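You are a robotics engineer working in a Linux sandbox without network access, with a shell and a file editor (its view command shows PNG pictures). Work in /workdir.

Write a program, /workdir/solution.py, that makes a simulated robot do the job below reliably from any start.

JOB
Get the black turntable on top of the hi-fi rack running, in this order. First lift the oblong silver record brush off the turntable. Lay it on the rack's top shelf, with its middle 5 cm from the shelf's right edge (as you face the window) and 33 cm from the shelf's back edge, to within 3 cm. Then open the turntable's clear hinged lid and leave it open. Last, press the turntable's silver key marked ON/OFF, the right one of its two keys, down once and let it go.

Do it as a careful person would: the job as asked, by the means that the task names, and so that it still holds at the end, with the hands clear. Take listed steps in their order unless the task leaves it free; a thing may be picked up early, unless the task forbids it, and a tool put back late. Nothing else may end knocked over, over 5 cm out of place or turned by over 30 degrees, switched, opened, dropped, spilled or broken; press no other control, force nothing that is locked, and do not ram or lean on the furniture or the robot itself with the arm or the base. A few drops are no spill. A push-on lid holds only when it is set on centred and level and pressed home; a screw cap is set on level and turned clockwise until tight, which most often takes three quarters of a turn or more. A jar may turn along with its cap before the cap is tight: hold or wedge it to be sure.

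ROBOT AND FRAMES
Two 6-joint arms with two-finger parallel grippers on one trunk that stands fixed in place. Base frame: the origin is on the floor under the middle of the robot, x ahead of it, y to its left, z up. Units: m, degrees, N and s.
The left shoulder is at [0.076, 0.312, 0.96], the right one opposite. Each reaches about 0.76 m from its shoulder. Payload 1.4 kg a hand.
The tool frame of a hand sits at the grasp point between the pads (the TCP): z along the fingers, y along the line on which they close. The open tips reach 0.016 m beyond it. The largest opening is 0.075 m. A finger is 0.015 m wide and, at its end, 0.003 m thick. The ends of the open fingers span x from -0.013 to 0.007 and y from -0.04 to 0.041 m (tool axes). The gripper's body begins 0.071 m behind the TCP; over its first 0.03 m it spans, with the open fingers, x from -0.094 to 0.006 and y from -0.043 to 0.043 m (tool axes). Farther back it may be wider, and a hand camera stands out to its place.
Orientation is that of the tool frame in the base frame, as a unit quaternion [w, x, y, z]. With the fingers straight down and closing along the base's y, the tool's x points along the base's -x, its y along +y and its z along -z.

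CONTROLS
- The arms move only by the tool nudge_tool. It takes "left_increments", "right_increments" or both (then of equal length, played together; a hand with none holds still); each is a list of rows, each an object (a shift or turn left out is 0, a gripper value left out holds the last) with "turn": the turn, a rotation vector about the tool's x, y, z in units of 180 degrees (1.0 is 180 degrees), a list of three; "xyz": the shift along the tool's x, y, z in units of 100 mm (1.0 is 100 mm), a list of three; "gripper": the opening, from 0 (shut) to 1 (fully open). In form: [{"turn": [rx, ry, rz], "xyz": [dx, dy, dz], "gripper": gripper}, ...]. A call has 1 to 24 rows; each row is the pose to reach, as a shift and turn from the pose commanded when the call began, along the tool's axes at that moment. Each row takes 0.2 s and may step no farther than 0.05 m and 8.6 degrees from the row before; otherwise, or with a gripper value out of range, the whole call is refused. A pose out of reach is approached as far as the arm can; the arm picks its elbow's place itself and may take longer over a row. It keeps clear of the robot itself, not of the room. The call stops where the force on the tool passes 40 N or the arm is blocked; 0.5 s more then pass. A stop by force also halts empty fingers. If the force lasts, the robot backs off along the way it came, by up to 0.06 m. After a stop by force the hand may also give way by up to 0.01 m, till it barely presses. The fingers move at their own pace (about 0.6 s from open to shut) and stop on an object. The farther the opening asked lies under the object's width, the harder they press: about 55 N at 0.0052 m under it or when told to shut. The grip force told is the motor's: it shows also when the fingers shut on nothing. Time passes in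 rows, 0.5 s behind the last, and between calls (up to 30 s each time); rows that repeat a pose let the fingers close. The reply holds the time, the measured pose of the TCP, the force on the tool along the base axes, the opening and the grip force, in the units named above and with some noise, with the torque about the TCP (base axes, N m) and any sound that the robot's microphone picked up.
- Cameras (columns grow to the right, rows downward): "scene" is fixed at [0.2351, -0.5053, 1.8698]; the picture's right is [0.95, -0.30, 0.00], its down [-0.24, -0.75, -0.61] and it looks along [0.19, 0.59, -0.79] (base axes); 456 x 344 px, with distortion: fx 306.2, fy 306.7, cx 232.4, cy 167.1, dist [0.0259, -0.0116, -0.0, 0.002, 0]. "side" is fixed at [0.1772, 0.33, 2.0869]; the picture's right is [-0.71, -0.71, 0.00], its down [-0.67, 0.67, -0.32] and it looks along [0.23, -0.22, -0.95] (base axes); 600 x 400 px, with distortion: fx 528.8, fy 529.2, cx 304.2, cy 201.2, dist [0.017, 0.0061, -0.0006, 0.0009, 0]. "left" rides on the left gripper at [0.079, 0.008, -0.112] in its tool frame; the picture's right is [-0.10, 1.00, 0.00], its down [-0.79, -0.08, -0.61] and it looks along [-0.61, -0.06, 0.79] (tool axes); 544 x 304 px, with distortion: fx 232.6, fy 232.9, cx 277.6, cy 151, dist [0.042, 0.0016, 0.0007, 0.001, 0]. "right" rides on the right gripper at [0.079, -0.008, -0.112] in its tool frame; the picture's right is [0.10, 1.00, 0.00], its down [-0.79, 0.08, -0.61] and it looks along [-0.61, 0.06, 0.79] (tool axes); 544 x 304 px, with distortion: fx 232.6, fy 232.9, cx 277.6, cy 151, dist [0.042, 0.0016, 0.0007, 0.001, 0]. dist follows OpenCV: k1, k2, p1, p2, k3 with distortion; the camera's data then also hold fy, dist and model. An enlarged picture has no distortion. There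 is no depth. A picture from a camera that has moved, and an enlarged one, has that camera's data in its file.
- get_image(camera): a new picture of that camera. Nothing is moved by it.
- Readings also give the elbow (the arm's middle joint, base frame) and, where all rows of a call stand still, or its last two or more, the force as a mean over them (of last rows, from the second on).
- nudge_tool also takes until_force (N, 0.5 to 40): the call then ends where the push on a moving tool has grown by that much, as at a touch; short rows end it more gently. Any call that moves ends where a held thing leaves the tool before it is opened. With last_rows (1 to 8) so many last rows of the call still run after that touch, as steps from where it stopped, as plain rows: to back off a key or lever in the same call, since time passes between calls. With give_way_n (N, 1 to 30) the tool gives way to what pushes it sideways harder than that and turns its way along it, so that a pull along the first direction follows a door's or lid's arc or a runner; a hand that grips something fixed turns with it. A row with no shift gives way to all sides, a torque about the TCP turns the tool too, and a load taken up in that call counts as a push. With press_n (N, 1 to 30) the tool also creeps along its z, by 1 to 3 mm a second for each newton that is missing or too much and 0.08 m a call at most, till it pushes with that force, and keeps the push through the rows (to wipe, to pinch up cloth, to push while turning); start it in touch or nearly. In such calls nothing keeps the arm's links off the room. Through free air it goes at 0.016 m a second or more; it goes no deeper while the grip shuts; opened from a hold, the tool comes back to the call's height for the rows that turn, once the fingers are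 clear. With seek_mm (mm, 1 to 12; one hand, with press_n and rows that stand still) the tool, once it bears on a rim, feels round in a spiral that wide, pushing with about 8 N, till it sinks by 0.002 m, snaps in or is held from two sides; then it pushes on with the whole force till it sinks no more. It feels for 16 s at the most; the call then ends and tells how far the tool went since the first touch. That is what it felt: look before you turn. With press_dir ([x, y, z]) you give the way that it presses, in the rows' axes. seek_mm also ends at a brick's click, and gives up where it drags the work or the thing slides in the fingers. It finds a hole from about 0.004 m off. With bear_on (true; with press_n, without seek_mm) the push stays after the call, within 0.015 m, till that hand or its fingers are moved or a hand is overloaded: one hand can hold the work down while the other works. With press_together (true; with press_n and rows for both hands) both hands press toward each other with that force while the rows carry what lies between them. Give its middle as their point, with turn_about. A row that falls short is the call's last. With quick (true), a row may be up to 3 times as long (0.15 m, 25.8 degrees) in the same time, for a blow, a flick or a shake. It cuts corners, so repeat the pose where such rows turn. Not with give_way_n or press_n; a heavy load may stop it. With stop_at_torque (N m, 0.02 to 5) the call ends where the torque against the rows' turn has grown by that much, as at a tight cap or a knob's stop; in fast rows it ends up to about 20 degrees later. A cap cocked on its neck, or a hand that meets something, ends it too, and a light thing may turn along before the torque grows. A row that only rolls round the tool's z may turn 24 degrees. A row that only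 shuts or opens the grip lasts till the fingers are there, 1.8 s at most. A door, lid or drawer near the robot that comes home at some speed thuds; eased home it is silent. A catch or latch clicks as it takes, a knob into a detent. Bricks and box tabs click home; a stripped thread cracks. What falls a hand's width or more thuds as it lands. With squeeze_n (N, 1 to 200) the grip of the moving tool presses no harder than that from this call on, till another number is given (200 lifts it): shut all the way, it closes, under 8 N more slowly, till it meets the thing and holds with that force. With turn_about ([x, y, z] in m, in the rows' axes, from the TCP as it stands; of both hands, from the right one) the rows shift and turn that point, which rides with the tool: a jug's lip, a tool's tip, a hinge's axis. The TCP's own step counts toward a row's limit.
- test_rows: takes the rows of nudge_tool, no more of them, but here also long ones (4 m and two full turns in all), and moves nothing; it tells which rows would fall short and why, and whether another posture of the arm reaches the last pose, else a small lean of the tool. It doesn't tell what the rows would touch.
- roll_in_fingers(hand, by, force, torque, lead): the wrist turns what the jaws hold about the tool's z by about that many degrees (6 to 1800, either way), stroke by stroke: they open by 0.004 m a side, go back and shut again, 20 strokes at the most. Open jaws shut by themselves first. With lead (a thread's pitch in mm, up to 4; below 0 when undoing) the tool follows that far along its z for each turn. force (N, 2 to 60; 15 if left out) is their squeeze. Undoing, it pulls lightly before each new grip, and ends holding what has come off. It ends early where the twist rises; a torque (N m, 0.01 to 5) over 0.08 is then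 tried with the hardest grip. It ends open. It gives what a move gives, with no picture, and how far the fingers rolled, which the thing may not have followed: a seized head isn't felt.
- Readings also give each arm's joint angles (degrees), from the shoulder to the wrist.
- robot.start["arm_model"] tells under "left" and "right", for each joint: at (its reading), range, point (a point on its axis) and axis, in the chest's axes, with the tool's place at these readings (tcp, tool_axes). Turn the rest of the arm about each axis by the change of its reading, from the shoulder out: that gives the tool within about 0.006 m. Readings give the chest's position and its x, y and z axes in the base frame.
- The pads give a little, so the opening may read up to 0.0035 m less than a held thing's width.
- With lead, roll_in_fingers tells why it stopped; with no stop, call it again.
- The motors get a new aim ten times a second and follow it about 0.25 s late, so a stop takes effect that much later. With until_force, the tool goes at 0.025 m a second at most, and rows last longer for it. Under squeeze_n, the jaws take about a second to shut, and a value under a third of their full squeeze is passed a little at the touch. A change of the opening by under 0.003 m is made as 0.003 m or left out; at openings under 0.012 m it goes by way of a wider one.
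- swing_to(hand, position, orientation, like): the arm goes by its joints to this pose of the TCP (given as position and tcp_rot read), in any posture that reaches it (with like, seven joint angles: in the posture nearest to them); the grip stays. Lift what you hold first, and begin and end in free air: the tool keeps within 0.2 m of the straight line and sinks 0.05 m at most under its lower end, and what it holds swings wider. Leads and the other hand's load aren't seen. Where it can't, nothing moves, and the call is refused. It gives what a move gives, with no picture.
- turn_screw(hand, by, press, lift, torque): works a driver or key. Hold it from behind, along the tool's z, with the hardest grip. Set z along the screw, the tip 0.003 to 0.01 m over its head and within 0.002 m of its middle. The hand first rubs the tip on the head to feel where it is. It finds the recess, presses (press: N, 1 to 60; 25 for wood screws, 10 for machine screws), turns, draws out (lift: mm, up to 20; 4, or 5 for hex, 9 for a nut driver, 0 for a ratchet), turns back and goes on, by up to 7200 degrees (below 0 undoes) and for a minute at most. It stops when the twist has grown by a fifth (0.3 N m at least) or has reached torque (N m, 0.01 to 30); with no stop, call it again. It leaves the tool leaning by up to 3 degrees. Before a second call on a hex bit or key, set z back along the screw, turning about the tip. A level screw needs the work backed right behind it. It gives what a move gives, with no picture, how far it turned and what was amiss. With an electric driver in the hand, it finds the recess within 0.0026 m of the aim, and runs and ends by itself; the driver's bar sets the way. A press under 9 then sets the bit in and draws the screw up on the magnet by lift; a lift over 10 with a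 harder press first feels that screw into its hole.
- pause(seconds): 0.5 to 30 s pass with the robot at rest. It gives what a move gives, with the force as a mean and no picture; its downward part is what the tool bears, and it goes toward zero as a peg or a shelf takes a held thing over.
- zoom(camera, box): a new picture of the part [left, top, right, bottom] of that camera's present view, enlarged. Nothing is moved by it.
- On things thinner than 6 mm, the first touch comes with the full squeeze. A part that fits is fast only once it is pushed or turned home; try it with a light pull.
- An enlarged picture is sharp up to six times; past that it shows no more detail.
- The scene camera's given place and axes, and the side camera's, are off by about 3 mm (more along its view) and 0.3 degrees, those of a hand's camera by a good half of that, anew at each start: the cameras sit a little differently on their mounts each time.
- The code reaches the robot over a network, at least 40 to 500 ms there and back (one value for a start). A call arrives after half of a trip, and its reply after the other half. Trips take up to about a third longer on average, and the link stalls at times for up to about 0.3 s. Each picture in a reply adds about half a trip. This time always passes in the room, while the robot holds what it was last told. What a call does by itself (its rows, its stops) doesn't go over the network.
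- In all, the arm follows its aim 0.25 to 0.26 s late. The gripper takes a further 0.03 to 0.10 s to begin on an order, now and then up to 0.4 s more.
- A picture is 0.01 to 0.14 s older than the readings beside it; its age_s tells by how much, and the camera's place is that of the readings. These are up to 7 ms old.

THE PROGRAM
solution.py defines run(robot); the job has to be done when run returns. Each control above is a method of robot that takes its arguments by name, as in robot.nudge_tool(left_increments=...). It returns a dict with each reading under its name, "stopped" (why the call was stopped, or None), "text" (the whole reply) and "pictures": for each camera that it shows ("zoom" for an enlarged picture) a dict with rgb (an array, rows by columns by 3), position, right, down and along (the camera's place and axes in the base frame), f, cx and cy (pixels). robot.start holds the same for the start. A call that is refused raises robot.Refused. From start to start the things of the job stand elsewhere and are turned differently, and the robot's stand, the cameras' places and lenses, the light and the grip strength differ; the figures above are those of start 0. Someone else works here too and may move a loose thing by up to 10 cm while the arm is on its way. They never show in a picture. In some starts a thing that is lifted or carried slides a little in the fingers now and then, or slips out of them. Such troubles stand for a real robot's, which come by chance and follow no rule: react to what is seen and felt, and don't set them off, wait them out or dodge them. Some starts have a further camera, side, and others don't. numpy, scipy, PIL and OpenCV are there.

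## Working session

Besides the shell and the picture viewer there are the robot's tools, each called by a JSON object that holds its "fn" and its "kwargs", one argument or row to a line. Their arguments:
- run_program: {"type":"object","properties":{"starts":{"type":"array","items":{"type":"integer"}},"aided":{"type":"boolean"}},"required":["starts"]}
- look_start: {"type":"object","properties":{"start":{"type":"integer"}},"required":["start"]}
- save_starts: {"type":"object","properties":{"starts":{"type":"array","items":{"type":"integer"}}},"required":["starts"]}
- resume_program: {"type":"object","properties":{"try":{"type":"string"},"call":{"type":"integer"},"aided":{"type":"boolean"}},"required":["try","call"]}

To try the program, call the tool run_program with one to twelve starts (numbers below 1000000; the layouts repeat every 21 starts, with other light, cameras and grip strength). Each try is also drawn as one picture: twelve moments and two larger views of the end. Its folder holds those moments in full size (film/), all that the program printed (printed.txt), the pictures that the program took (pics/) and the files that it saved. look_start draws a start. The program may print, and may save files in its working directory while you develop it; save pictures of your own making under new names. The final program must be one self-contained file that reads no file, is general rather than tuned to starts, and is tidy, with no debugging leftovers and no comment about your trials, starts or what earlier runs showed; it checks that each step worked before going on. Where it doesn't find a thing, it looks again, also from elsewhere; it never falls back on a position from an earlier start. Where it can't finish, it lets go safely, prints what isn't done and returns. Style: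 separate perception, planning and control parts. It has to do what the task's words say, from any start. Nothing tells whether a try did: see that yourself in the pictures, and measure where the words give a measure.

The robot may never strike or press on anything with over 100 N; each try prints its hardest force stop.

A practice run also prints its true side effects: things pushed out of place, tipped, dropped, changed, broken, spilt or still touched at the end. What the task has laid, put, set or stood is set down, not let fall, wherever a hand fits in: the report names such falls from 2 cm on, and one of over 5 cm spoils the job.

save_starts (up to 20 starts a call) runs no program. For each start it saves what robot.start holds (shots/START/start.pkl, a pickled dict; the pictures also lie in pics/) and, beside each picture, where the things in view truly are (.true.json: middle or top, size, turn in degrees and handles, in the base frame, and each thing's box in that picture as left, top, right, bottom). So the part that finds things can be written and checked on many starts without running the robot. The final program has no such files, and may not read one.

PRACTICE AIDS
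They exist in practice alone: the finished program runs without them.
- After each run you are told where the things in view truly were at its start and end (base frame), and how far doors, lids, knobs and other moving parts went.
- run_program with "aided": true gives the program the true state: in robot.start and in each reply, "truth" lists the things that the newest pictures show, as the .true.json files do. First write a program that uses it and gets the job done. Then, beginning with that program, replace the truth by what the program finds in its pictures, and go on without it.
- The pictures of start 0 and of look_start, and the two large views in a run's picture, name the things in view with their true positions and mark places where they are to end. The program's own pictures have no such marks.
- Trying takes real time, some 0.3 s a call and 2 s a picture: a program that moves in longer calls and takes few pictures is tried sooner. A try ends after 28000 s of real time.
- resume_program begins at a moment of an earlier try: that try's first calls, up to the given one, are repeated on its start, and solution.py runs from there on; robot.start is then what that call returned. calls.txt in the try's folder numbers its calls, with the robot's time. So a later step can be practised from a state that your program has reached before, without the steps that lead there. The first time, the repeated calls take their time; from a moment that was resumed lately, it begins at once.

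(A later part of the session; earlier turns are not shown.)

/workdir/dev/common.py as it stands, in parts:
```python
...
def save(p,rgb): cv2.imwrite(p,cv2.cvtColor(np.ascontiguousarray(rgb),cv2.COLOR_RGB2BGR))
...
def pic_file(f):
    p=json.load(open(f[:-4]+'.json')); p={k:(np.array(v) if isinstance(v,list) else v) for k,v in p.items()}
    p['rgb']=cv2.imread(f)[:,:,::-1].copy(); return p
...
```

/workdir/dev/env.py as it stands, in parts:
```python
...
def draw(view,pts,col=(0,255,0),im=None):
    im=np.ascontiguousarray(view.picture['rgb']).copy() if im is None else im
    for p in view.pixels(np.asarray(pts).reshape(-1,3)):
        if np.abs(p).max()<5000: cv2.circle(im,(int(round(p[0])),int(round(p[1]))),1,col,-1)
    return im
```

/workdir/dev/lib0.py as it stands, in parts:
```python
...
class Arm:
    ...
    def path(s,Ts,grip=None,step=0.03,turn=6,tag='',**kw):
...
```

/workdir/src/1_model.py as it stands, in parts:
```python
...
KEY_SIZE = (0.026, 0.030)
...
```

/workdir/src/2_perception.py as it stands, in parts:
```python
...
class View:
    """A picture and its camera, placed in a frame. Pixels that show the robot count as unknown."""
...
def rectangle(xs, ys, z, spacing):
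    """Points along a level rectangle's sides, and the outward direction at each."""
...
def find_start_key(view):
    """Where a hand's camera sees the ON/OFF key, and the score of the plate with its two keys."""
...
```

View /workdir/v/show.png

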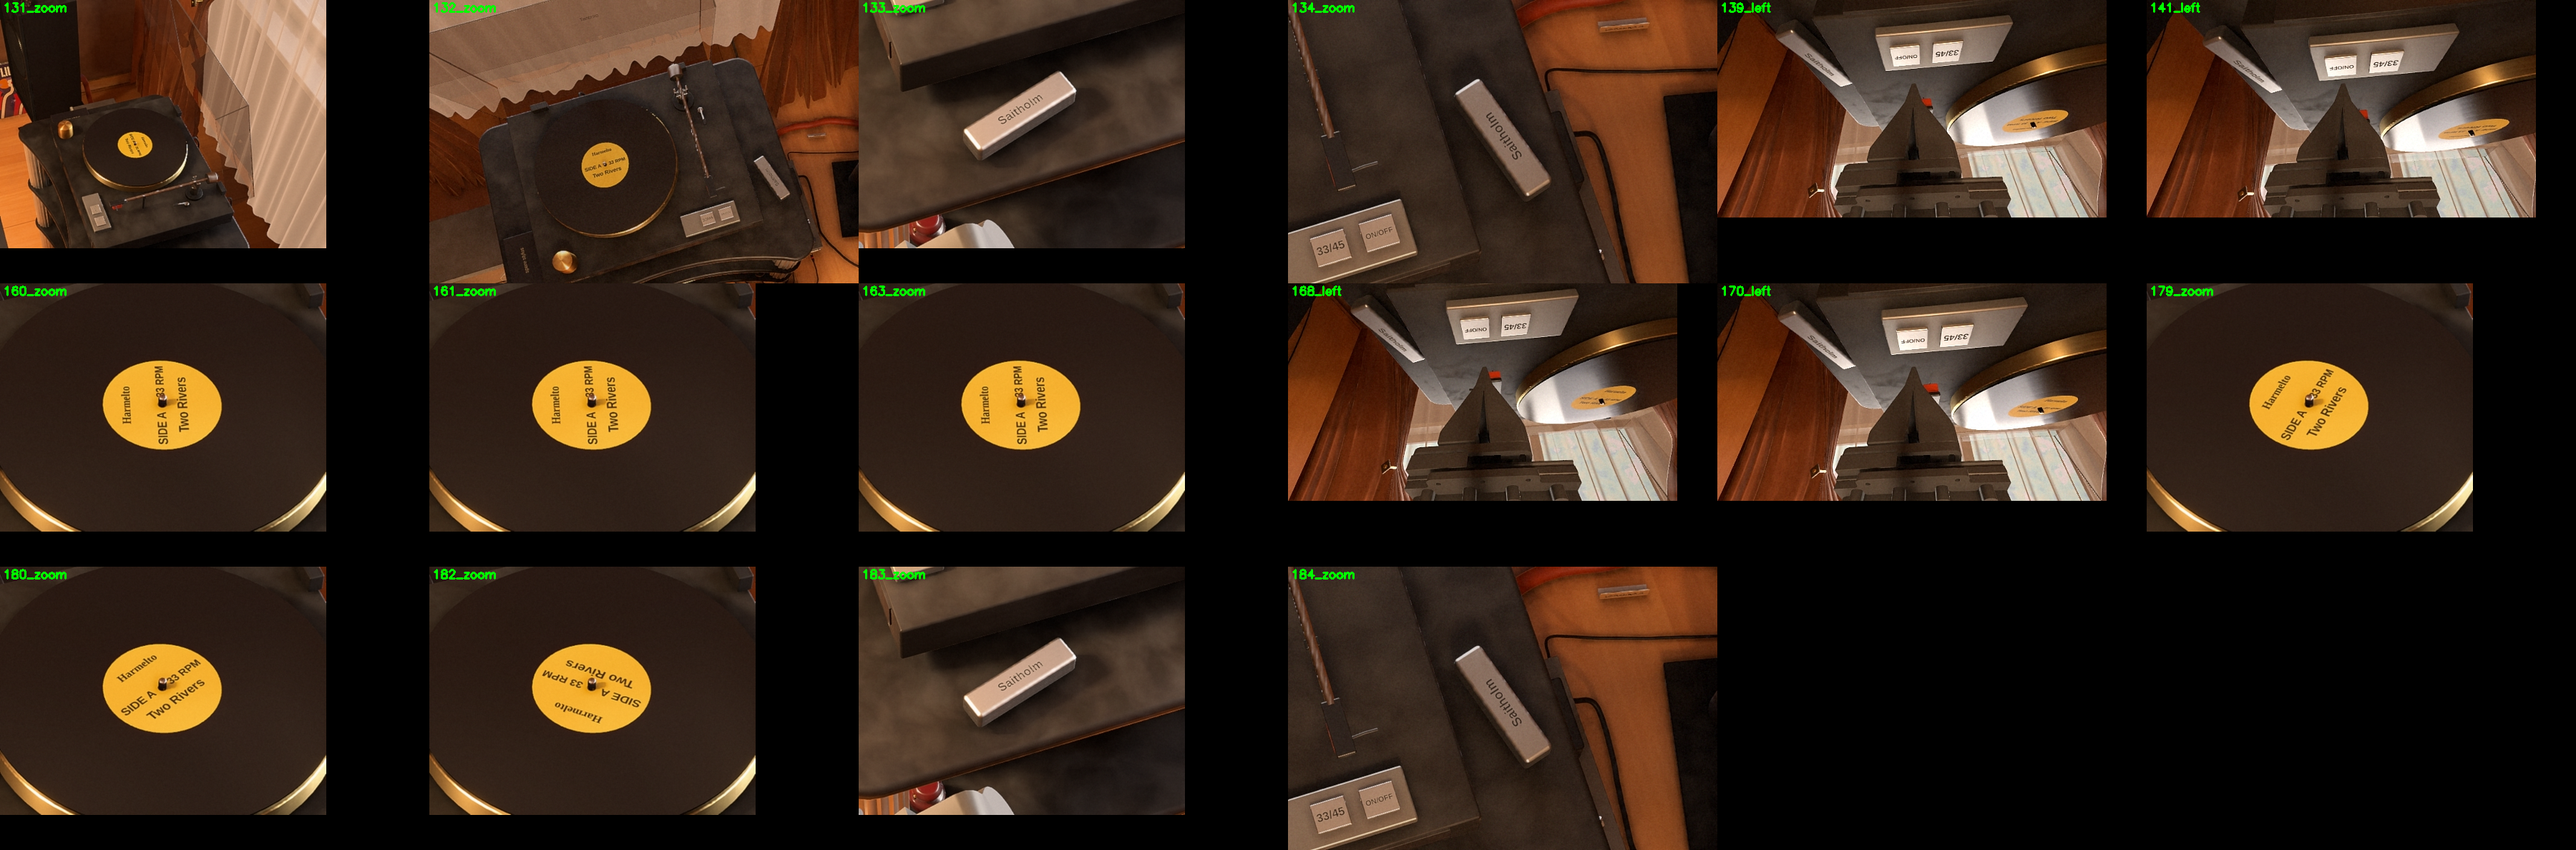

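```bash
cd /workdir; cat dev/build.sh; cat dev/aid.py; cat dev/env.py; sed -n 15,132p src/4_control.py; grep -nE "START_KEY|SPEED_KEY|FINGERTIP|PLATE_|KEY_SIZE" src/1_model.py; grep -n "def plan_press" -A26 src/3_planning.py
```

```text
#!/bin/bash
# build.sh [dev [noside-expr]]
cd /workdir; cat src/[1-4]_*.py > solution.py
if [ "$1" = dev ]; then cat dev/aid.py >> solution.py; echo "def NO_SIDE(robot): return ${2:-False}" >> solution.py; fi
python -c "import ast;ast.parse(open('solution.py').read())"


# ===== development logging (not part of the final program) =====
import pickle, time, traceback
_LOG=[]; _STATE={'truth':{},'n':0,'job':None,'t':0}
def _truth(r):
    for t in r.get('truth',[]) or []: _STATE['truth'][t['name']]=t
def _M():
    l=_STATE['truth'].get('turntable lid')
    if l is None: return None
    a=np.array(l['axis']); a=a/np.linalg.norm(a); u=np.array([a[1],-a[0],0])
    M=np.eye(4); M[:3,0]=u; M[:3,1]=a; M[:2,3]=(np.array(l['pivot'])-0.182*u+0.05*a)[:2]; return M
def _tr():
    M=_M()
    if M is None: return None
    T=_STATE['truth']; b=T.get('carbon record brush'); y0=np.degrees(np.arctan2(M[1,0],M[0,0]))
    return dict(M=M,brush=np.r_[moved(np.linalg.inv(M),[b['centre']])[0],wrapped(b['yaw']-y0,180),b['tilt']] if b else None,lid=T['turntable lid']['now'],key=T.get('black turntable start key',{}).get('now'))
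_out=open('trace.txt','w')
def _p(*a): print('%3d %5.1f'%(_STATE['n'],_STATE['t']),*a,file=_out,flush=True)
def _f(x,k=1000): return '['+' '.join('%.0f'%(v*k) for v in x)+']'
def _ts():
    t=_tr()
    return '' if not t or t['brush'] is None else ' | b'+_f(t['brush'][:3])+_f(t['brush'][3:],1)+' lid %.1f'%t['lid']
class _Proxy:
    def __init__(s,r): s._r=r; s.start=r.start; s.Refused=r.Refused; _truth(r.start)
    def __getattr__(s,n):
        f=getattr(s._r,n)
        def g(**k):
            _STATE['n']+=1; r=f(**k); _truth(r); _STATE['t']=r.get('time_s',_STATE['t']); return r
        return g
def _wrap_perception(name):
    f=globals()[name]
    def g(*a):
        r=f(*a)
        def pack(v):
            if isinstance(v,View): return ('view',)+v.made
            if isinstance(v,list): return [pack(x) for x in v]
            return tuple(v) if isinstance(v,tuple) else v
        _LOG.append((name,_STATE['n'],[pack(x) for x in a],repr(r),_tr()))
        with np.printoptions(precision=3,suppress=True,legacy='1.25'):
            if name=='find_brush': _p('  SEE brush',' '.join(_f(p[:3])+'%.0f q%.2f'%(p.yaw,q) for p,q in (r if a[-1]>0.03 else r[:1])),_ts())
            elif name=='find_brush_end': _p('  SEE',name,_f(r[0]).replace(' ',','),'q%.2f'%r[1],_ts())
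            else: _p('  SEE',name,r,_ts())
        return r
    globals()[name]=g
_vi=View.__init__
def _vinit(s,picture,frame,robot_balls=((),())):
    _vi(s,picture,frame,robot_balls); s.made=(picture,frame,robot_balls)
View.__init__=_vinit
for _n in [n for n in list(globals()) if n.startswith('find_') or n in('label_turned','brush_slid','brush_stays')]: _wrap_perception(_n)
_fh=Eyes.from_hand
def _from_hand(s,side,*a):
    v=_fh(s,side,*a); arm=s.arms[side]; _LOG.append(('hand',_STATE['n'],[('view',)+v.made,arm.kinematics.forward(arm.joints),arm.opening,_STATE['job'].brush and tuple(_STATE['job'].brush)],'',_tr())); return v
Eyes.from_hand=_from_hand
_fo=Arm.follow
def _follow(s,route,*a,**k):
    try: _fo(s,route,*a,**k)
    finally:
        r=s.reading; T=s.kinematics.forward(s.joints)
        extra={a:b for a,b in r.items() if not any(w in a for w in ('left_','right_','chest','truth','pictures','text','stopped','time_s','joints allow'))}
        _p(s.side[0],traceback.extract_stack()[-2].name[:6],_f(T[:3,3]),'p%.0f'%np.degrees(np.arccos(-T[2,2])),'lag',_f(s.lag()),'F',_f(s.force(FINGERTIP),1),_f(r[s.side+'_wrist_force'],1),'op%.0f'%(s.opening*1000),_ts(),r['stopped'] or '',extra or '')
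Arm.follow=_follow
def _wrap_plan(name):
    f=globals()[name]
    def g(*a):
        r=f(*a)
        with np.printoptions(precision=3,suppress=True,legacy='1.25'):
            import re; _p('PLAN',re.sub(r'(\.\d{3})\d+',r'\1',repr(r)))
        return r
    globals()[name]=g
for _n in('plan_transfer','plan_rub','plan_lift','plan_press'): _wrap_plan(_n)
_ji=Job.__init__
def _jinit(s,robot):
    _ji(s,robot); _STATE['job']=s
    if NO_SIDE(robot):
        s.eyes.frames.pop('side',None); _p('NO SIDE')
Job.__init__=_jinit
_run=run
def run(robot):
    try: _run(_Proxy(robot))
    finally:
        j=_STATE['job']; M=_M()
        if M is not None:
            E=np.linalg.inv(M)@j.eyes.frame; _p('deck error',_f(E[:2,3]),'%.2f'%np.degrees(np.arctan2(E[1,0],E[0,0])),'goal',j.goal and _f(j.goal[:2]),_ts())
        pickle.dump(_LOG,open('log.pkl','wb'))
import glob,sys,time,pickle,json,os
from common import load,truth,deck_T,pic_file,save,lab,gam
from common import grid as mosaic
exec(''.join(open(f).read() for f in sorted(glob.glob('/workdir/src/[1-4]_*.py'))))
np.set_printoptions(precision=3,suppress=True,linewidth=170)
def draw(view,pts,col=(0,255,0),im=None):
    im=np.ascontiguousarray(view.picture['rgb']).copy() if im is None else im
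    for p in view.pixels(np.asarray(pts).reshape(-1,3)):
        if np.abs(p).max()<5000: cv2.circle(im,(int(round(p[0])),int(round(p[1]))),1,col,-1)
    return im
class Arm:
    """Moves one arm. Its joints are springs: the force on the tool follows from how far they lag their aim."""

    def __init__(self, robot, side):
        self.robot, self.side, self.reading = robot, side, robot.start
        self.kinematics = Kinematics(robot.start, side)
        self.aim = self.joints
        self.grip = None  # how the fingers have been shut on the brush

    @property
    def joints(self):
        return np.array(self.reading[self.side + "_joint angles"], float)[JOINTS]

    @property
    def opening(self):
        return self.reading[self.side + "_opening"]

    @property
    def holds_brush(self):
        return self.grip is not None and BRUSH_WIDTH - 0.008 < self.opening < BRUSH_HEIGHT + 0.008

    def place_of(self, tool_point=np.zeros(3), joints=None):
        return moved(self.kinematics.forward(self.joints if joints is None else joints), [tool_point])[0]

    def lag(self):
        return self.place_of() - self.place_of(joints=self.aim)

    def force(self, tool_point):
        """The force with which a point of the tool pushes."""
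        weights = np.array([1, 1, 1, 4, 6, 6.0])
        torques = STIFFNESS * np.radians(self.aim - self.joints)
        jacobian = self.kinematics.jacobian(self.joints, tool_point)
        return np.linalg.lstsq(jacobian.T * weights[:, None], torques * weights, rcond=None)[0]

    def follow(self, route, step=0.03, opening=None, **options):
        """Pass through the route's joint angles, in rows no longer than the step."""
        way = [self.aim]
        for goal in self.kinematics.limited(route):
            poses = self.kinematics.forward(np.linspace(way[-1], goal, 9))
            shifts, turns = relative(poses[:-1], poses[1:])
            rows = 8 * max(np.linalg.norm(shifts, axis=1).max() / step, np.linalg.norm(turns, axis=1).max() / 6)
            way.extend(np.linspace(way[-1], goal, int(rows) + 2)[1:])
        gripper = {} if opening is None else {"gripper": opening / WIDEST}
        for first in range(1, len(way), 24):
            part = np.array(way[first:first + 24])
            shifts, turns = relative(self.kinematics.forward(self.aim), self.kinematics.forward(part))
            rows = [{"xyz": (shift * 10).tolist(), "turn": (angle / 180).tolist(), **gripper}
                    for shift, angle in zip(shifts, turns)]
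            self.reading = self.robot.nudge_tool(**{self.side + "_increments": rows}, **options)
            self.aim = part[-1]
            reason = self.reading["stopped"] or next((key for key in self.reading if "out of reach" in key), None)
            if reason:
                self.aim = self.joints
                raise Blocked(f"the {self.side} arm stopped: {reason}")

    def move(self, route, **options):
        """Follow a route through free air and check that the hand has arrived."""
        self.follow(route, **options)
        if np.linalg.norm(self.lag()) > 0.025:
            self.relax()
            raise Blocked(f"the {self.side} hand was held up on its way")

    def push(self, joints, tool_point, force, step):
        """Go to the joint angles while pushing with a force: aim so much farther as the springs give."""
        torques = self.kinematics.jacobian(joints, tool_point).T @ force
        self.follow([joints + np.degrees(torques / STIFFNESS)], step)

    def relax(self):
        self.follow([self.joints], 0.01)

    def take(self, grip):
        self.grip = grip
        self.follow([self.aim] * 2, opening=0, squeeze_n=30)

    def release(self, opening):
        self.follow([self.aim] * 2, opening=opening)
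        self.grip = None


def relative(origins, poses):
    """The shifts and rotation vectors (degrees) that lead from poses to others, in the first ones' axes."""
    steps = np.linalg.inv(origins) @ poses
    return steps[:, :3, 3], Rotation.from_matrix(steps[:, :3, :3]).as_rotvec(degrees=True)


class Eyes:
    """Takes pictures and hands them on as views in the deck frame."""

    def __init__(self, robot, arms):
        self.robot, self.arms = robot, arms
        self.overviews = {name: picture for name, picture in robot.start["pictures"].items() if name not in SIDES}
        self.frames = {name: np.eye(4) for name in self.overviews}  # the deck frame as each camera sees it
        self.frame = np.eye(4)

    def robot_balls(self):
        balls = [arm.kinematics.balls(arm.joints, arm.opening) for arm in self.arms.values()]
        return np.vstack([centres for centres, _ in balls]), np.concatenate([radii for _, radii in balls])

    def places(self):
        return [View(self.overviews[name], frame).eye for name, frame in self.frames.items()]

    def overview(self, name):
        self.overviews[name] = self.robot.get_image(camera=name)["pictures"][name]
        return View(self.overviews[name], self.frames[name], self.robot_balls())

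    def close_up(self, name, xs, ys, zs):
        """A fixed camera's enlarged view of a part of the room."""
        frame = self.frames[name]
        box = View(self.overviews[name], frame).zoom_box(grid(xs, ys, zs))
        return View(self.robot.zoom(camera=name, box=box)["pictures"]["zoom"], frame, self.robot_balls())

    def close_ups(self, xs, ys, zs):
        return [self.close_up(name, xs, ys, zs) for name in self.frames]

    def from_hand(self, side):
        return View(self.robot.get_image(camera=side)["pictures"][side], self.frame)


32:PLATE_TOP = 0.978
33:PLATE_X, PLATE_Y = (-0.200, -0.150), (-0.240, -0.120)
34:START_KEY = np.array([-0.175, -0.215, 0.982])
35:SPEED_KEY = np.array([-0.175, -0.175, 0.982])
36:KEY_SIZE = (0.026, 0.030)
113:FINGERTIP = np.array([0.007, 0, 0.016])  # tool frame: the leading corner of the shut fingers
330:def plan_press(arms, boxes):
331-    """The arm, yaw and pitch with which the shut fingers come down on the ON/OFF key."""
332-    yaw, pitch = grid(range(-40, 71, 10), range(20, 56, 5)).T
333-    places = START_KEY + stack(0, 0, [[0.0], [0.06]])
334-    best = {}
335-    for side, arm in arms.items():
336-        joints, margin = arm.inverse(hand_pose(places, yaw, pitch, FINGERTIP))
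337-        rating = comfort(margin - [[10], [0]], clearance(arm, joints, 0, boxes) + [[0.01], [0]]).min(0)
338-        rating = rating - 0.01 * pitch - 0.003 * np.abs(yaw)
339-        best[side] = rating.max(), yaw[rating.argmax()], pitch[rating.argmax()]
340-    side = max(best, key=best.get)
341-    return (side,) + best[side][1:]
342-
343-
```

```bash
cd /workdir && dev/build.sh dev && tail -2 solution.py
```

```text
        pickle.dump(_LOG,open('log.pkl','wb'))
def NO_SIDE(robot): return False
```

{"fn": "run_program", "kwargs": {
  "starts": [2069],
  "aided": true
}}

```text
start 2069: the program ran to its end; ended at 186 s after 129 calls; force stops 0; side effects: none; picture: runs/037_start2069/film.png
truly, at the start (base frame, m): carbon record brush middle [0.561, 0.048, 1.062], turned 0.0 degrees; turntable lid middle [0.571, 0.254, 1.028], turned to -0.0 degrees (shut 0.0, open 75.0); black turntable start key middle [0.415, 0.089, 0.98], slid to -0.0 (shut 0.0, open 0.002); brass weight middle [0.415, 0.436, 0.986], turned -90.0 degrees; fir cone middle [0.451, -0.478, 0.967], turned -96.0 degrees; stylus box lid middle [0.459, 0.537, 0.916], turned to -0.0 degrees (shut 0.0, open 105.0); stylus box middle [0.46, 0.537, 0.899], turned -90.0 degrees; fir cone middle [0.399, -0.605, 0.965], turned 76.0 degrees; right speaker grille middle [0.373, -0.549, 0.639], turned -102.0 degrees; black turntable speed key middle [0.415, 0.129, 0.98], slid to -0.0 (shut 0.0, open 0.002); red ornament middle [0.4, 0.001, 0.649], turned -90.0 degrees; right loudspeaker middle [0.491, -0.574, 0.638], turned -102.0 degrees; record middle [0.59, 0.304, 0.995], turned -90.0 degrees; black turntable platter middle [0.59, 0.304, 0.981], turned to -0.0 degrees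 (shut 0.0, open 360.0); disc player power key middle [0.398, 0.435, 0.675], slid to -0.0 (shut 0.0, open 0.002); disc player next key middle [0.398, 0.066, 0.701], slid to -0.0 (shut 0.0, open 0.002)
truly, at the end (base frame, m): carbon record brush middle [0.474, -0.04, 0.904], turned 16.0 degrees; turntable lid middle [0.762, 0.254, 1.188], turned to 74.3 degrees (shut 0.0, open 75.0); black turntable start key middle [0.415, 0.089, 0.98], slid to -0.0 (shut 0.0, open 0.002); fir cone middle [0.451, -0.478, 0.967], turned -96.0 degrees; brass weight middle [0.415, 0.436, 0.986], turned -90.0 degrees; fir cone middle [0.399, -0.605, 0.965], turned 76.0 degrees; stylus box lid middle [0.459, 0.537, 0.916], turned to -0.0 degrees (shut 0.0, open 105.0); stylus box middle [0.46, 0.537, 0.899], turned -90.0 degrees; black turntable speed key middle [0.415, 0.129, 0.98], slid to -0.0 (shut 0.0, open 0.002)
truly, parts that move: turntable lid turns from 0 (shut) to 75 (open) degrees: -0 at the start, -0 to 74.3 on the way, 74.3 at the end; black turntable start key slides from 0 (shut) to 2 (open) mm: -0 at the start, -0 to 2 on the way, -0 at the end; stylus box lid turns from 0 (shut) to 105 (open) degrees: -0 at the start, -0 to -0 on the way, -0 at the end; black turntable speed key slides from 0 (shut) to 2 (open) mm: -0 at the start, -0 to -0 on the way, -0 at the end; black turntable platter turns from 0 (shut) to 360 (open) degrees: -0 at the start, -0 to 923.8 on the way, 923.8 at the end; disc player power key slides from 0 (shut) to 2 (open) mm: -0 at the start, -0 to -0 on the way, -0 at the end; disc player next key slides from 0 (shut) to 2 (open) mm: -0 at the start, -0 to -0 on the way, -0 at the end; disc player back key slides from 0 (shut) to 2 (open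) mm: -0 at the start, -0 to -0 on the way, -0 at the end
Done: the brush lies on the shelf, the lid is open and the turntable runs.
```

```bash
cd /workdir && dev/build.sh && cmp solution.py dev/final_v4.py && echo restored; d=$(ls -d runs/*_start2069 | tail -1); echo $d; awk '/PLAN \(/{p=1} p' $d/trace.txt | cut -c1-210 | tail -60
```

```text
restored
runs/037_start2069
110 155.9 PLAN ('left', 0.0, 25.0)
112 164.3 l move [-179 -213 1060] p25 lag [-4 2 0] F [0 -0 -0] [-2 3 -4] op0  | b[-116 -344 904][16 0] lid 74.3  
113 165.5 l move [-176 -215 1036] p24 lag [-0 -0 -3] F [0 0 1] [5 -4 4] op0  | b[-116 -344 904][16 0] lid 74.3  
114 165.5   SEE find_start_key (array([-0.172, -0.224,  0.979]), 1.319700256729126)  | b[-116 -344 904][16 0] lid 74.3
115 167.6 l move [-173 -223 1015] p24 lag [-1 1 -2] F [0 0 0] [7 -4 3] op0  | b[-116 -344 904][16 0] lid 74.3  
116 167.6   SEE find_start_key (array([-0.171, -0.223,  0.979]), 1.2882951643837823)  | b[-116 -344 904][16 0] lid 74.3
117 170.1 l press_ [-172 -223 1008] p25 lag [0 -0 -1] F [0 0 0] [3 -3 2] op0  | b[-116 -344 904][16 0] lid 74.3  
118 171.1 l press_ [-171 -224 1003] p25 lag [1 -1 1] F [0 0 -0] [2 -1 1] op0  | b[-116 -344 904][16 0] lid 74.3  
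119 173.3 l push [-172 -223 1000] p26 lag [6 -3 17] F [1 -0 -5] [1 -1 8] op0  | b[-116 -344 904][16 0] lid 74.3  {'heard': 'click'}
120 174.7 l push [-172 -223 999] p26 lag [11 -6 27] F [1 -0 -8] [3 -3 11] op0  | b[-116 -344 904][16 0] lid 74.3  
121 176.7 l press_ [-177 -215 1059] p25 lag [-2 -0 -0] F [-0 0 -0] [-6 3 -5] op0  | b[-116 -344 904][16 0] lid 74.3  
123 184.5 l move [-463 241 1042] p31 lag [0 -1 4] F [0 1 -2] [0 0 2] op0  | b[-116 -344 904][16 0] lid 74.3  
127 185.8   SEE label_turned True  | b[-116 -344 904][16 0] lid 74.3
127 185.8   SEE label_turned True  | b[-116 -344 904][16 0] lid 74.3
127 185.8   SEE label_turned True  | b[-116 -344 904][16 0] lid 74.3
129 185.8   SEE brush [-115 -346 886]16 q0.78  | b[-116 -344 904][16 0] lid 74.3
129 185.8 deck error [0 3] 0.09 goal [-111 -344]  | b[-116 -344 904][16 0] lid 74.3
```

```bash
cd /workdir && cat dev/common.py | head -50; cat > dev/t_key.py <<'E'
import sys; sys.path.insert(0,'/workdir/dev')
exec(open('/workdir/dev/env.py').read())
M=np.eye(4); M[:2,3]=(0.59,0.304)
ims=[]
for n in ('139','141','168','170'):
    pic=pic_file(f'/workdir/runs/036_start2069/pics/{n}_left.png')
    v=View(pic,M)
    key,q=find_start_key(v); print(n,key,q)
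    half=np.array([-.5,.5])
    im=draw(v,rectangle(key[0]+half*KEY_SIZE[0],key[1]+half*KEY_SIZE[1],key[2],0.002)[0])
    ims.append(cv2.resize(im[:160,100:400],None,fx=2.5,fy=2.5))
save('/workdir/v/show.png',mosaic(ims,2))
E
python3 dev/t_key.py
cat > solution.py <<'E'
import numpy as np
def run(robot):
    s=robot.start
    for k,v in s.items():
        if k.startswith('left') or k in('time_s','heard','stopped'): print(k,v)
    r=robot.get_image(camera='left')
    for t in r.get('truth',[]):
        if 'key' in t['name'] and 'turntable' in t['name']: print(t['name'],t.get('now'))
    for c in ('scene','side'):
        p=robot.get_image(camera=c)['pictures'][c]
        d=np.array([0.415,0.089,0.982])-p['position']; z=d@p['along']
        x=p['cx']+p['f']*(d@p['right'])/z; y=p['cy']+p['f']*(d@p['down'])/z
        robot.zoom(camera=c,box=[int(x-35),int(y-26),int(x+35),int(y+26)])
E
```

```text
import pickle, json, glob, os, numpy as np, cv2
def load(s): return pickle.load(open(f'/workdir/shots/{s}/start.pkl','rb'))
def truth(s):
    T={}
    for f in sorted(glob.glob(f'/workdir/shots/{s}/pics/*.true.json')):
        for t in json.load(open(f))['things']:
            T.setdefault(t['name'],t)
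    return T
def save(p,rgb): cv2.imwrite(p,cv2.cvtColor(np.ascontiguousarray(rgb),cv2.COLOR_RGB2BGR))
def grid(ims,n):
    h=max(i.shape[0] for i in ims); w=max(i.shape[1] for i in ims)
    out=np.zeros((h*((len(ims)+n-1)//n),w*n,3),np.uint8)
    for k,i in enumerate(ims):
        if i.ndim==2: i=np.dstack([i]*3)
        out[k//n*h:k//n*h+i.shape[0],k%n*w:k%n*w+i.shape[1]]=i
    return out
def lab(im,t):
    im=np.ascontiguousarray(im).copy(); cv2.putText(im,str(t),(4,16),0,0.55,(0,255,0),2); return im
def pic_file(f):
    p=json.load(open(f[:-4]+'.json')); p={k:(np.array(v) if isinstance(v,list) else v) for k,v in p.items()}
    p['rgb']=cv2.imread(f)[:,:,::-1].copy(); return p
def deck_T(T):
    l=T['turntable lid']; a=np.array(l['axis']); a=a/np.linalg.norm(a); u=np.array([a[1],-a[0],0])
    M=np.eye(4); M[:3,0]=u; M[:3,1]=a; M[:2,3]=(np.array(l['pivot'])-0.182*u+0.05*a)[:2]; return M
def project(p,P):
    d=np.asarray(P)-p['position']; z=d@p['along']; x=d@p['right']/z; y=d@p['down']/z
    if 'dist' in p:
        k1,k2,p1,p2,k3=p['dist']; r=x*x+y*y; g=1+k1*r+k2*r*r+k3*r**3
        x,y=x*g+2*p1*x*y+p2*(r+2*x*x),y*g+p1*(r+2*y*y)+2*p2*x*y
    return np.stack([p['cx']+p['f']*x,p['cy']+p.get('fy',p['f'])*y],-1)
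def rectify(p,M,z,u0,u1,v0,v1,res):
    U,V=np.meshgrid(np.arange(u1,u0,-res),np.arange(v1,v0,-res),indexing='ij')
    P=np.stack([U,V,np.full_like(U,z)],-1)@M[:3,:3].T+M[:3,3]
    q=project(p,P).astype(np.float32)
    return cv2.remap(p['rgb'],q[...,0],q[...,1],cv2.INTER_LINEAR)
def ticks(im,u0,u1,v0,v1,res,step=0.05):
    im=im.copy()
    for u in np.arange(np.ceil(u0/step)*step,u1,step):
        r=int(round((u1-u)/res)); cv2.line(im,(0,r),(12,r),(0,255,0),1); cv2.putText(im,'%.0f'%(u*1000),(14,r+4),0,0.4,(0,255,0),1)
        for v in np.arange(np.ceil(v0/step)*step,v1,step): im[min(r,im.shape[0]-1),min(int(round((v1-v)/res)),im.shape[1]-1)]=(0,255,0)
    for v in np.arange(np.ceil(v0/step)*step,v1,step):
        c=int(round((v1-v)/res)); cv2.line(im,(c,0),(c,10),(0,255,0),1); cv2.putText(im,'%.0f'%(v*1000),(c-12,22),0,0.4,(0,255,0),1)
    return im
def gam(im,g=0.6): return (255*(im/255.)**g).astype(np.uint8)
139 [-0.171 -0.22   0.98 ] 1.2911381578445436
141 [-0.172 -0.221  0.98 ] 1.29640371799469
168 [-0.171 -0.221  0.979] 1.3154559281243219
170 [-0.171 -0.22   0.979] 1.3015867585712009
```

{"fn": "resume_program", "kwargs": {
  "try": "036_start2069",
  "call": 129,
  "aided": true
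}}

```text
start 2069: the program ran to its end; ended at 190 s after 5 calls; force stops 0; side effects: turntable start is still touched; picture: runs/038_start2069/film.png
truly, at the start (base frame, m): carbon record brush middle [0.561, 0.048, 1.062], turned 0.0 degrees; turntable lid middle [0.571, 0.254, 1.028], turned to -0.0 degrees (shut 0.0, open 75.0); black turntable start key middle [0.415, 0.089, 0.98], slid to -0.0 (shut 0.0, open 0.002); brass weight middle [0.415, 0.436, 0.986], turned -90.0 degrees; fir cone middle [0.451, -0.478, 0.967], turned -96.0 degrees; stylus box lid middle [0.459, 0.537, 0.916], turned to -0.0 degrees (shut 0.0, open 105.0); stylus box middle [0.46, 0.537, 0.899], turned -90.0 degrees; fir cone middle [0.399, -0.605, 0.965], turned 76.0 degrees; right speaker grille middle [0.373, -0.549, 0.639], turned -102.0 degrees; black turntable speed key middle [0.415, 0.129, 0.98], slid to -0.0 (shut 0.0, open 0.002); red ornament middle [0.4, 0.001, 0.649], turned -90.0 degrees; right loudspeaker middle [0.491, -0.574, 0.638], turned -102.0 degrees; record middle [0.59, 0.304, 0.995], turned -90.0 degrees; black turntable platter middle [0.59, 0.304, 0.981], turned to -0.0 degrees (shut 0.0, open 360.0); disc player power key middle [0.398, 0.435, 0.675], slid to -0.0 (shut 0.0, open 0.002); disc player next key middle [0.398, 0.066, 0.701], slid to -0.0 (shut 0.0, open 0.002)
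truly, at the end (base frame, m): carbon record brush middle [0.477, -0.037, 0.904], turned 17.0 degrees; turntable lid middle [0.762, 0.254, 1.188], turned to 74.4 degrees (shut 0.0, open 75.0); black turntable start key middle [0.415, 0.089, 0.978], slid to 0.002 (shut 0.0, open 0.002); black turntable speed key middle [0.415, 0.129, 0.98], slid to -0.0 (shut 0.0, open 0.002); black turntable cue lever middle [0.632, 0.074, 0.985], turned to -0.0 degrees (shut 0.0, open 50.0); fir cone middle [0.451, -0.478, 0.967], turned -96.0 degrees; black turntable middle [0.577, 0.254, 0.952], turned -90.0 degrees; black turntable arm tube middle [0.686, 0.104, 1.022], turned to -0.1 degrees (shut 0.0, open 14.0); black turntable tonearm middle [0.693, 0.104, 1.016], turned to 0.0 degrees (shut 0.0, open 51.0); record middle [0.59, 0.304, 0.995], turned 73.0 degrees; black turntable platter middle [0.59, 0.304, 0.981], turned to 197.0 degrees (shut 0.0, open 360.0); fir cone middle [0.399, -0.605, 0.965], turned 76.0 degrees; brass weight middle [0.415, 0.436, 0.986], turned -90.0 degrees; red ornament middle [0.4, 0.001, 0.649], turned -90.0 degrees; disc player middle [0.575, 0.25, 0.698], turned -90.0 degrees
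truly, parts that move: turntable lid turns from 0 (shut) to 75 (open) degrees: -0 at the start, -0 to 74.4 on the way, 74.4 at the end; black turntable start key slides from 0 (shut) to 2 (open) mm: -0 at the start, -0 to 2 on the way, 2 at the end; stylus box lid turns from 0 (shut) to 105 (open) degrees: -0 at the start, -0 to -0 on the way, -0 at the end; black turntable speed key slides from 0 (shut) to 2 (open) mm: -0 at the start, -0 to -0 on the way, -0 at the end; black turntable platter turns from 0 (shut) to 360 (open) degrees: -0 at the start, -0 to 197 on the way, 197 at the end; disc player power key slides from 0 (shut) to 2 (open) mm: -0 at the start, -0 to -0 on the way, -0 at the end; disc player next key slides from 0 (shut) to 2 (open) mm: -0 at the start, -0 to -0 on the way, -0 at the end; disc player back key slides from 0 (shut) to 2 (open) mm: -0 at the start, -0 to -0 on the way, -0 at the end
stopped None
time_s 189.4
left_position [0.4128, 0.0845, 0.9883]
left_tcp_rot [0.207, 0.005, 0.978, 0.007]
left_wrist_force [-0.6, 0.8, 26.8]
left_torque [0.04, -0.13, -0.02]
left_opening 0.0
left_finger_force 42.7
left_joint angles [33.8, 21.2, 0.0, 77.6, 61.4, 103.6, 30.9]
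left_elbow [0.1561, 0.2359, 1.2062]
left joints allow a turn about the tool's z of [150.0, -80.0]
black turntable start key 0.002
black turntable speed key -0.0
```

View /workdir/v/show.png

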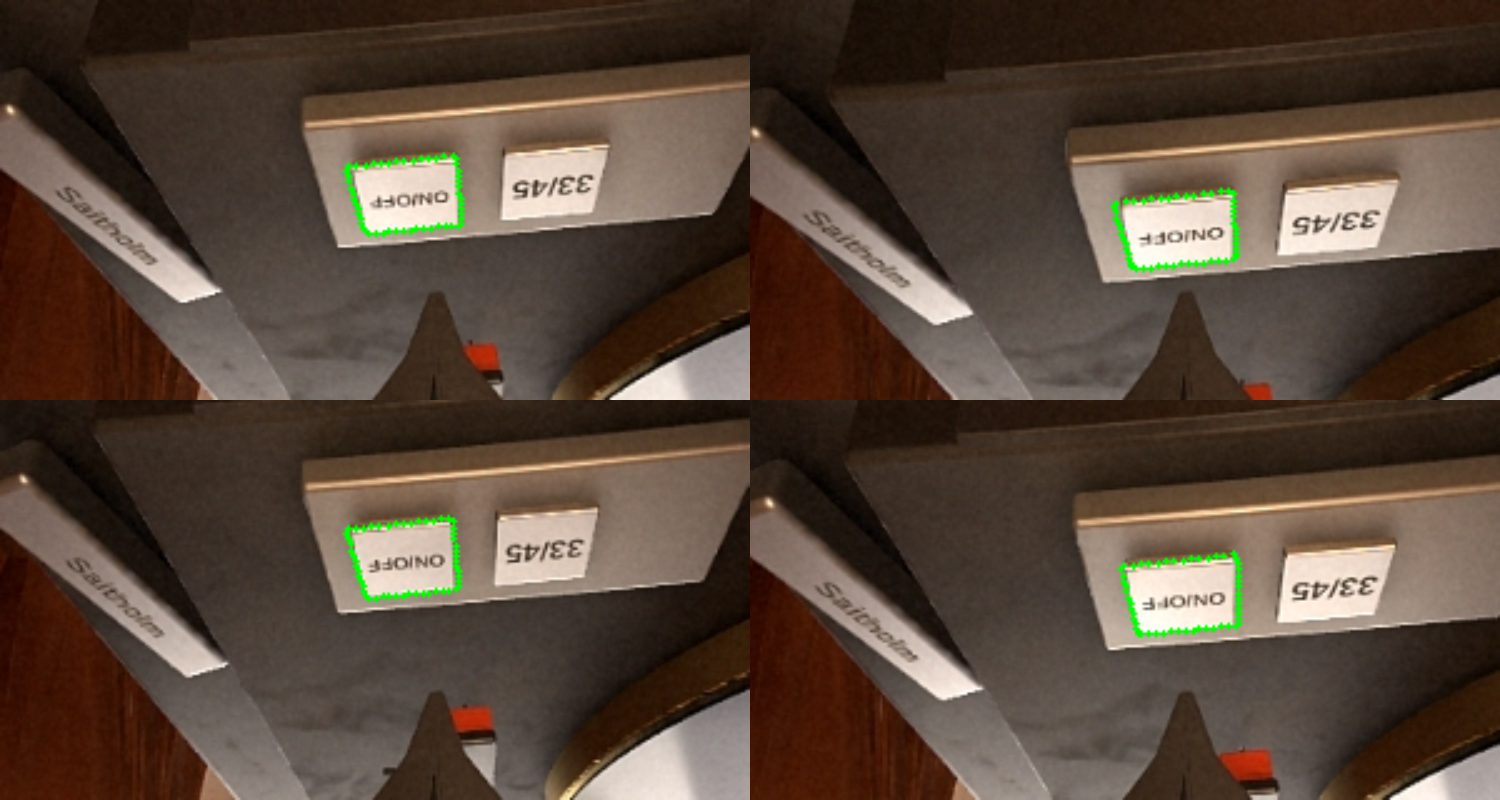

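```bash
cd /workdir
cat > solution.py <<'E'
def run(robot):
    s=robot.start
    print({k:v for k,v in s.items() if k in('time_s','heard','stopped','left_position','left_wrist_force')})
    for i in range(3):
        r=robot.get_image(camera='side')
        print(r['time_s'],r.get('heard'),[(t['name'][16:],t.get('now')) for t in r.get('truth',[]) if t['name'] in('black turntable start key','black turntable platter')])
        r=robot.pause(seconds=1.0); print('  pause',r.get('heard'))
E
```

```text
(no output)
```

{"fn": "resume_program", "kwargs": {
  "try": "036_start2069",
  "call": 119,
  "aided": true
}}

```text
start 2069: the program crashed; ended at 175 s after 1 calls; force stops 0; side effects: turntable start is still touched; picture: runs/039_start2069/film.png
truly, at the start (base frame, m): carbon record brush middle [0.561, 0.048, 1.062], turned 0.0 degrees; turntable lid middle [0.571, 0.254, 1.028], turned to -0.0 degrees (shut 0.0, open 75.0); black turntable start key middle [0.415, 0.089, 0.98], slid to -0.0 (shut 0.0, open 0.002); brass weight middle [0.415, 0.436, 0.986], turned -90.0 degrees; fir cone middle [0.451, -0.478, 0.967], turned -96.0 degrees; stylus box lid middle [0.459, 0.537, 0.916], turned to -0.0 degrees (shut 0.0, open 105.0); stylus box middle [0.46, 0.537, 0.899], turned -90.0 degrees; fir cone middle [0.399, -0.605, 0.965], turned 76.0 degrees; right speaker grille middle [0.373, -0.549, 0.639], turned -102.0 degrees; black turntable speed key middle [0.415, 0.129, 0.98], slid to -0.0 (shut 0.0, open 0.002); red ornament middle [0.4, 0.001, 0.649], turned -90.0 degrees; right loudspeaker middle [0.491, -0.574, 0.638], turned -102.0 degrees; record middle [0.59, 0.304, 0.995], turned -90.0 degrees; black turntable platter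 middle [0.59, 0.304, 0.981], turned to -0.0 degrees (shut 0.0, open 360.0); disc player power key middle [0.398, 0.435, 0.675], slid to -0.0 (shut 0.0, open 0.002); disc player next key middle [0.398, 0.066, 0.701], slid to -0.0 (shut 0.0, open 0.002)
truly, at the end (base frame, m): carbon record brush middle [0.477, -0.037, 0.904], turned 17.0 degrees; turntable lid middle [0.762, 0.254, 1.188], turned to 74.4 degrees (shut 0.0, open 75.0); black turntable start key middle [0.415, 0.089, 0.979], slid to 0.0008 (shut 0.0, open 0.002); black turntable speed key middle [0.415, 0.129, 0.98], slid to -0.0 (shut 0.0, open 0.002); black turntable cue lever middle [0.632, 0.074, 0.985], turned to -0.0 degrees (shut 0.0, open 50.0); fir cone middle [0.451, -0.478, 0.967], turned -96.0 degrees; black turntable middle [0.577, 0.254, 0.952], turned -90.0 degrees; black turntable arm tube middle [0.686, 0.104, 1.022], turned to -0.1 degrees (shut 0.0, open 14.0); black turntable tonearm middle [0.693, 0.104, 1.016], turned to 0.0 degrees (shut 0.0, open 51.0); record middle [0.59, 0.304, 0.995], turned -99.0 degrees; black turntable platter middle [0.59, 0.304, 0.981], turned to 9.2 degrees (shut 0.0, open 360.0); disc player back key middle [0.398, 0.102, 0.701], slid to -0.0 (shut 0.0, open 0.002); disc player next key middle [0.398, 0.066, 0.701], slid to -0.0 (shut 0.0, open 0.002); disc player stop key middle [0.398, 0.142, 0.701], slid to -0.0 (shut 0.0, open 0.002); disc player pause key middle [0.398, 0.18, 0.701], slid to -0.0 (shut 0.0, open 0.002); disc player play key middle [0.398, 0.22, 0.701], slid to -0.0 (shut 0.0, open 0.002)
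truly, parts that move: turntable lid turns from 0 (shut) to 75 (open) degrees: -0 at the start, -0 to 74.4 on the way, 74.4 at the end; black turntable start key slides from 0 (shut) to 2 (open) mm: -0 at the start, -0 to 0.8 on the way, 0.8 at the end; stylus box lid turns from 0 (shut) to 105 (open) degrees: -0 at the start, -0 to -0 on the way, -0 at the end; black turntable speed key slides from 0 (shut) to 2 (open) mm: -0 at the start, -0 to -0 on the way, -0 at the end; black turntable platter turns from 0 (shut) to 360 (open) degrees: -0 at the start, -0 to 9.2 on the way, 9.2 at the end; disc player power key slides from 0 (shut) to 2 (open) mm: -0 at the start, -0 to -0 on the way, -0 at the end; disc player next key slides from 0 (shut) to 2 (open) mm: -0 at the start, -0 to -0 on the way, -0 at the end; disc player back key slides from 0 (shut) to 2 (open) mm: -0 at the start, -0 to -0 on the way, -0 at the end
{'stopped': None, 'time_s': 174.8, 'left_position': [0.417, 0.0836, 1.0018], 'left_wrist_force': [5.4, -3.3, 3.6], 'heard': 'click'}
Traceback (most recent call last):
  File "solution.py", line 6, in run
    print(r['time_s'],r.get('heard'),[(t['name'][16:],t.get('now')) for t in r.get('truth',[]) if t['name'] in('black turntable start key','black turntable platter')])
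          ~^^^^^^^^^^
KeyError: 'time_s'
```

{"fn": "resume_program", "kwargs": {
  "try": "036_start2069",
  "call": 120,
  "aided": true
}}

```text
start 2069: the program crashed; ended at 177 s after 1 calls; force stops 0; side effects: turntable start is still touched; picture: runs/040_start2069/film.png
truly, at the start (base frame, m): carbon record brush middle [0.561, 0.048, 1.062], turned 0.0 degrees; turntable lid middle [0.571, 0.254, 1.028], turned to -0.0 degrees (shut 0.0, open 75.0); black turntable start key middle [0.415, 0.089, 0.98], slid to -0.0 (shut 0.0, open 0.002); brass weight middle [0.415, 0.436, 0.986], turned -90.0 degrees; fir cone middle [0.451, -0.478, 0.967], turned -96.0 degrees; stylus box lid middle [0.459, 0.537, 0.916], turned to -0.0 degrees (shut 0.0, open 105.0); stylus box middle [0.46, 0.537, 0.899], turned -90.0 degrees; fir cone middle [0.399, -0.605, 0.965], turned 76.0 degrees; right speaker grille middle [0.373, -0.549, 0.639], turned -102.0 degrees; black turntable speed key middle [0.415, 0.129, 0.98], slid to -0.0 (shut 0.0, open 0.002); red ornament middle [0.4, 0.001, 0.649], turned -90.0 degrees; right loudspeaker middle [0.491, -0.574, 0.638], turned -102.0 degrees; record middle [0.59, 0.304, 0.995], turned -90.0 degrees; black turntable platter middle [0.59, 0.304, 0.981], turned to -0.0 degrees (shut 0.0, open 360.0); disc player power key middle [0.398, 0.435, 0.675], slid to -0.0 (shut 0.0, open 0.002); disc player next key middle [0.398, 0.066, 0.701], slid to -0.0 (shut 0.0, open 0.002)
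truly, at the end (base frame, m): carbon record brush middle [0.477, -0.037, 0.904], turned 17.0 degrees; turntable lid middle [0.762, 0.254, 1.188], turned to 74.4 degrees (shut 0.0, open 75.0); black turntable start key middle [0.415, 0.089, 0.978], slid to 0.002 (shut 0.0, open 0.002); black turntable speed key middle [0.415, 0.129, 0.98], slid to -0.0 (shut 0.0, open 0.002); black turntable cue lever middle [0.632, 0.074, 0.985], turned to -0.0 degrees (shut 0.0, open 50.0); fir cone middle [0.451, -0.478, 0.967], turned -96.0 degrees; black turntable middle [0.577, 0.254, 0.952], turned -90.0 degrees; black turntable arm tube middle [0.686, 0.104, 1.022], turned to -0.1 degrees (shut 0.0, open 14.0); black turntable tonearm middle [0.693, 0.104, 1.016], turned to 0.0 degrees (shut 0.0, open 51.0); record middle [0.59, 0.304, 0.995], turned 75.0 degrees; black turntable platter middle [0.59, 0.304, 0.981], turned to 194.7 degrees (shut 0.0, open 360.0); fir cone middle [0.399, -0.605, 0.965], turned 76.0 degrees; brass weight middle [0.415, 0.436, 0.986], turned -90.0 degrees; red ornament middle [0.4, 0.001, 0.649], turned -90.0 degrees; disc player middle [0.575, 0.25, 0.698], turned -90.0 degrees
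truly, parts that move: turntable lid turns from 0 (shut) to 75 (open) degrees: -0 at the start, -0 to 74.4 on the way, 74.4 at the end; black turntable start key slides from 0 (shut) to 2 (open) mm: -0 at the start, -0 to 2 on the way, 2 at the end; stylus box lid turns from 0 (shut) to 105 (open) degrees: -0 at the start, -0 to -0 on the way, -0 at the end; black turntable speed key slides from 0 (shut) to 2 (open) mm: -0 at the start, -0 to -0 on the way, -0 at the end; black turntable platter turns from 0 (shut) to 360 (open) degrees: -0 at the start, -0 to 194.7 on the way, 194.7 at the end; disc player power key slides from 0 (shut) to 2 (open) mm: -0 at the start, -0 to -0 on the way, -0 at the end; disc player next key slides from 0 (shut) to 2 (open) mm: -0 at the start, -0 to -0 on the way, -0 at the end; black turntable cue lever turns from 0 (shut) to 50 (open) degrees: -0 at the start, -0 to -0 on the way, -0 at the end
{'stopped': None, 'time_s': 176.8, 'left_position': [0.4172, 0.0849, 0.9995], 'left_wrist_force': [5.0, -3.9, 8.6]}
Traceback (most recent call last):
  File "solution.py", line 6, in run
    print(r['time_s'],r.get('heard'),[(t['name'][16:],t.get('now')) for t in r.get('truth',[]) if t['name'] in('black turntable start key','black turntable platter')])
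          ~^^^^^^^^^^
KeyError: 'time_s'
```

{"fn": "resume_program", "kwargs": {
  "try": "036_start2069",
  "call": 132,
  "aided": true
}}

```text
start 2069: the program crashed; ended at 200 s after 1 calls; force stops 0; side effects: none; picture: runs/041_start2069/film.png
truly, at the start (base frame, m): carbon record brush middle [0.561, 0.048, 1.062], turned 0.0 degrees; turntable lid middle [0.571, 0.254, 1.028], turned to -0.0 degrees (shut 0.0, open 75.0); black turntable start key middle [0.415, 0.089, 0.98], slid to -0.0 (shut 0.0, open 0.002); brass weight middle [0.415, 0.436, 0.986], turned -90.0 degrees; fir cone middle [0.451, -0.478, 0.967], turned -96.0 degrees; stylus box lid middle [0.459, 0.537, 0.916], turned to -0.0 degrees (shut 0.0, open 105.0); stylus box middle [0.46, 0.537, 0.899], turned -90.0 degrees; fir cone middle [0.399, -0.605, 0.965], turned 76.0 degrees; right speaker grille middle [0.373, -0.549, 0.639], turned -102.0 degrees; black turntable speed key middle [0.415, 0.129, 0.98], slid to -0.0 (shut 0.0, open 0.002); red ornament middle [0.4, 0.001, 0.649], turned -90.0 degrees; right loudspeaker middle [0.491, -0.574, 0.638], turned -102.0 degrees; record middle [0.59, 0.304, 0.995], turned -90.0 degrees; black turntable platter middle [0.59, 0.304, 0.981], turned to -0.0 degrees (shut 0.0, open 360.0); disc player power key middle [0.398, 0.435, 0.675], slid to -0.0 (shut 0.0, open 0.002); disc player next key middle [0.398, 0.066, 0.701], slid to -0.0 (shut 0.0, open 0.002)
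truly, at the end (base frame, m): carbon record brush middle [0.477, -0.037, 0.904], turned 17.0 degrees; turntable lid middle [0.762, 0.254, 1.188], turned to 74.4 degrees (shut 0.0, open 75.0); black turntable start key middle [0.415, 0.089, 0.98], slid to -0.0 (shut 0.0, open 0.002); fir cone middle [0.451, -0.478, 0.967], turned -96.0 degrees; brass weight middle [0.415, 0.436, 0.986], turned -90.0 degrees; fir cone middle [0.399, -0.605, 0.965], turned 76.0 degrees; stylus box lid middle [0.459, 0.537, 0.916], turned to -0.0 degrees (shut 0.0, open 105.0); stylus box middle [0.46, 0.537, 0.899], turned -90.0 degrees; black turntable speed key middle [0.415, 0.129, 0.98], slid to -0.0 (shut 0.0, open 0.002)
truly, parts that move: turntable lid turns from 0 (shut) to 75 (open) degrees: -0 at the start, -0 to 74.4 on the way, 74.4 at the end; black turntable start key slides from 0 (shut) to 2 (open) mm: -0 at the start, -0 to 2 on the way, -0 at the end; stylus box lid turns from 0 (shut) to 105 (open) degrees: -0 at the start, -0 to -0 on the way, -0 at the end; black turntable speed key slides from 0 (shut) to 2 (open) mm: -0 at the start, -0 to -0 on the way, -0 at the end; black turntable platter turns from 0 (shut) to 360 (open) degrees: -0 at the start, -0 to 197 on the way, 197 at the end; disc player power key slides from 0 (shut) to 2 (open) mm: -0 at the start, -0 to -0 on the way, -0 at the end; disc player next key slides from 0 (shut) to 2 (open) mm: -0 at the start, -0 to -0 on the way, -0 at the end; black turntable cue lever turns from 0 (shut) to 50 (open) degrees: -0 at the start, -0 to -0 on the way, -0 at the end
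{'stopped': None, 'time_s': 200.2, 'left_position': [0.1282, 0.5471, 1.0409], 'left_wrist_force': [1.1, 0.3, 1.6]}
Traceback (most recent call last):
  File "solution.py", line 6, in run
    print(r['time_s'],r.get('heard'),[(t['name'][16:],t.get('now')) for t in r.get('truth',[]) if t['name'] in('black turntable start key','black turntable platter')])
          ~^^^^^^^^^^
KeyError: 'time_s'
```

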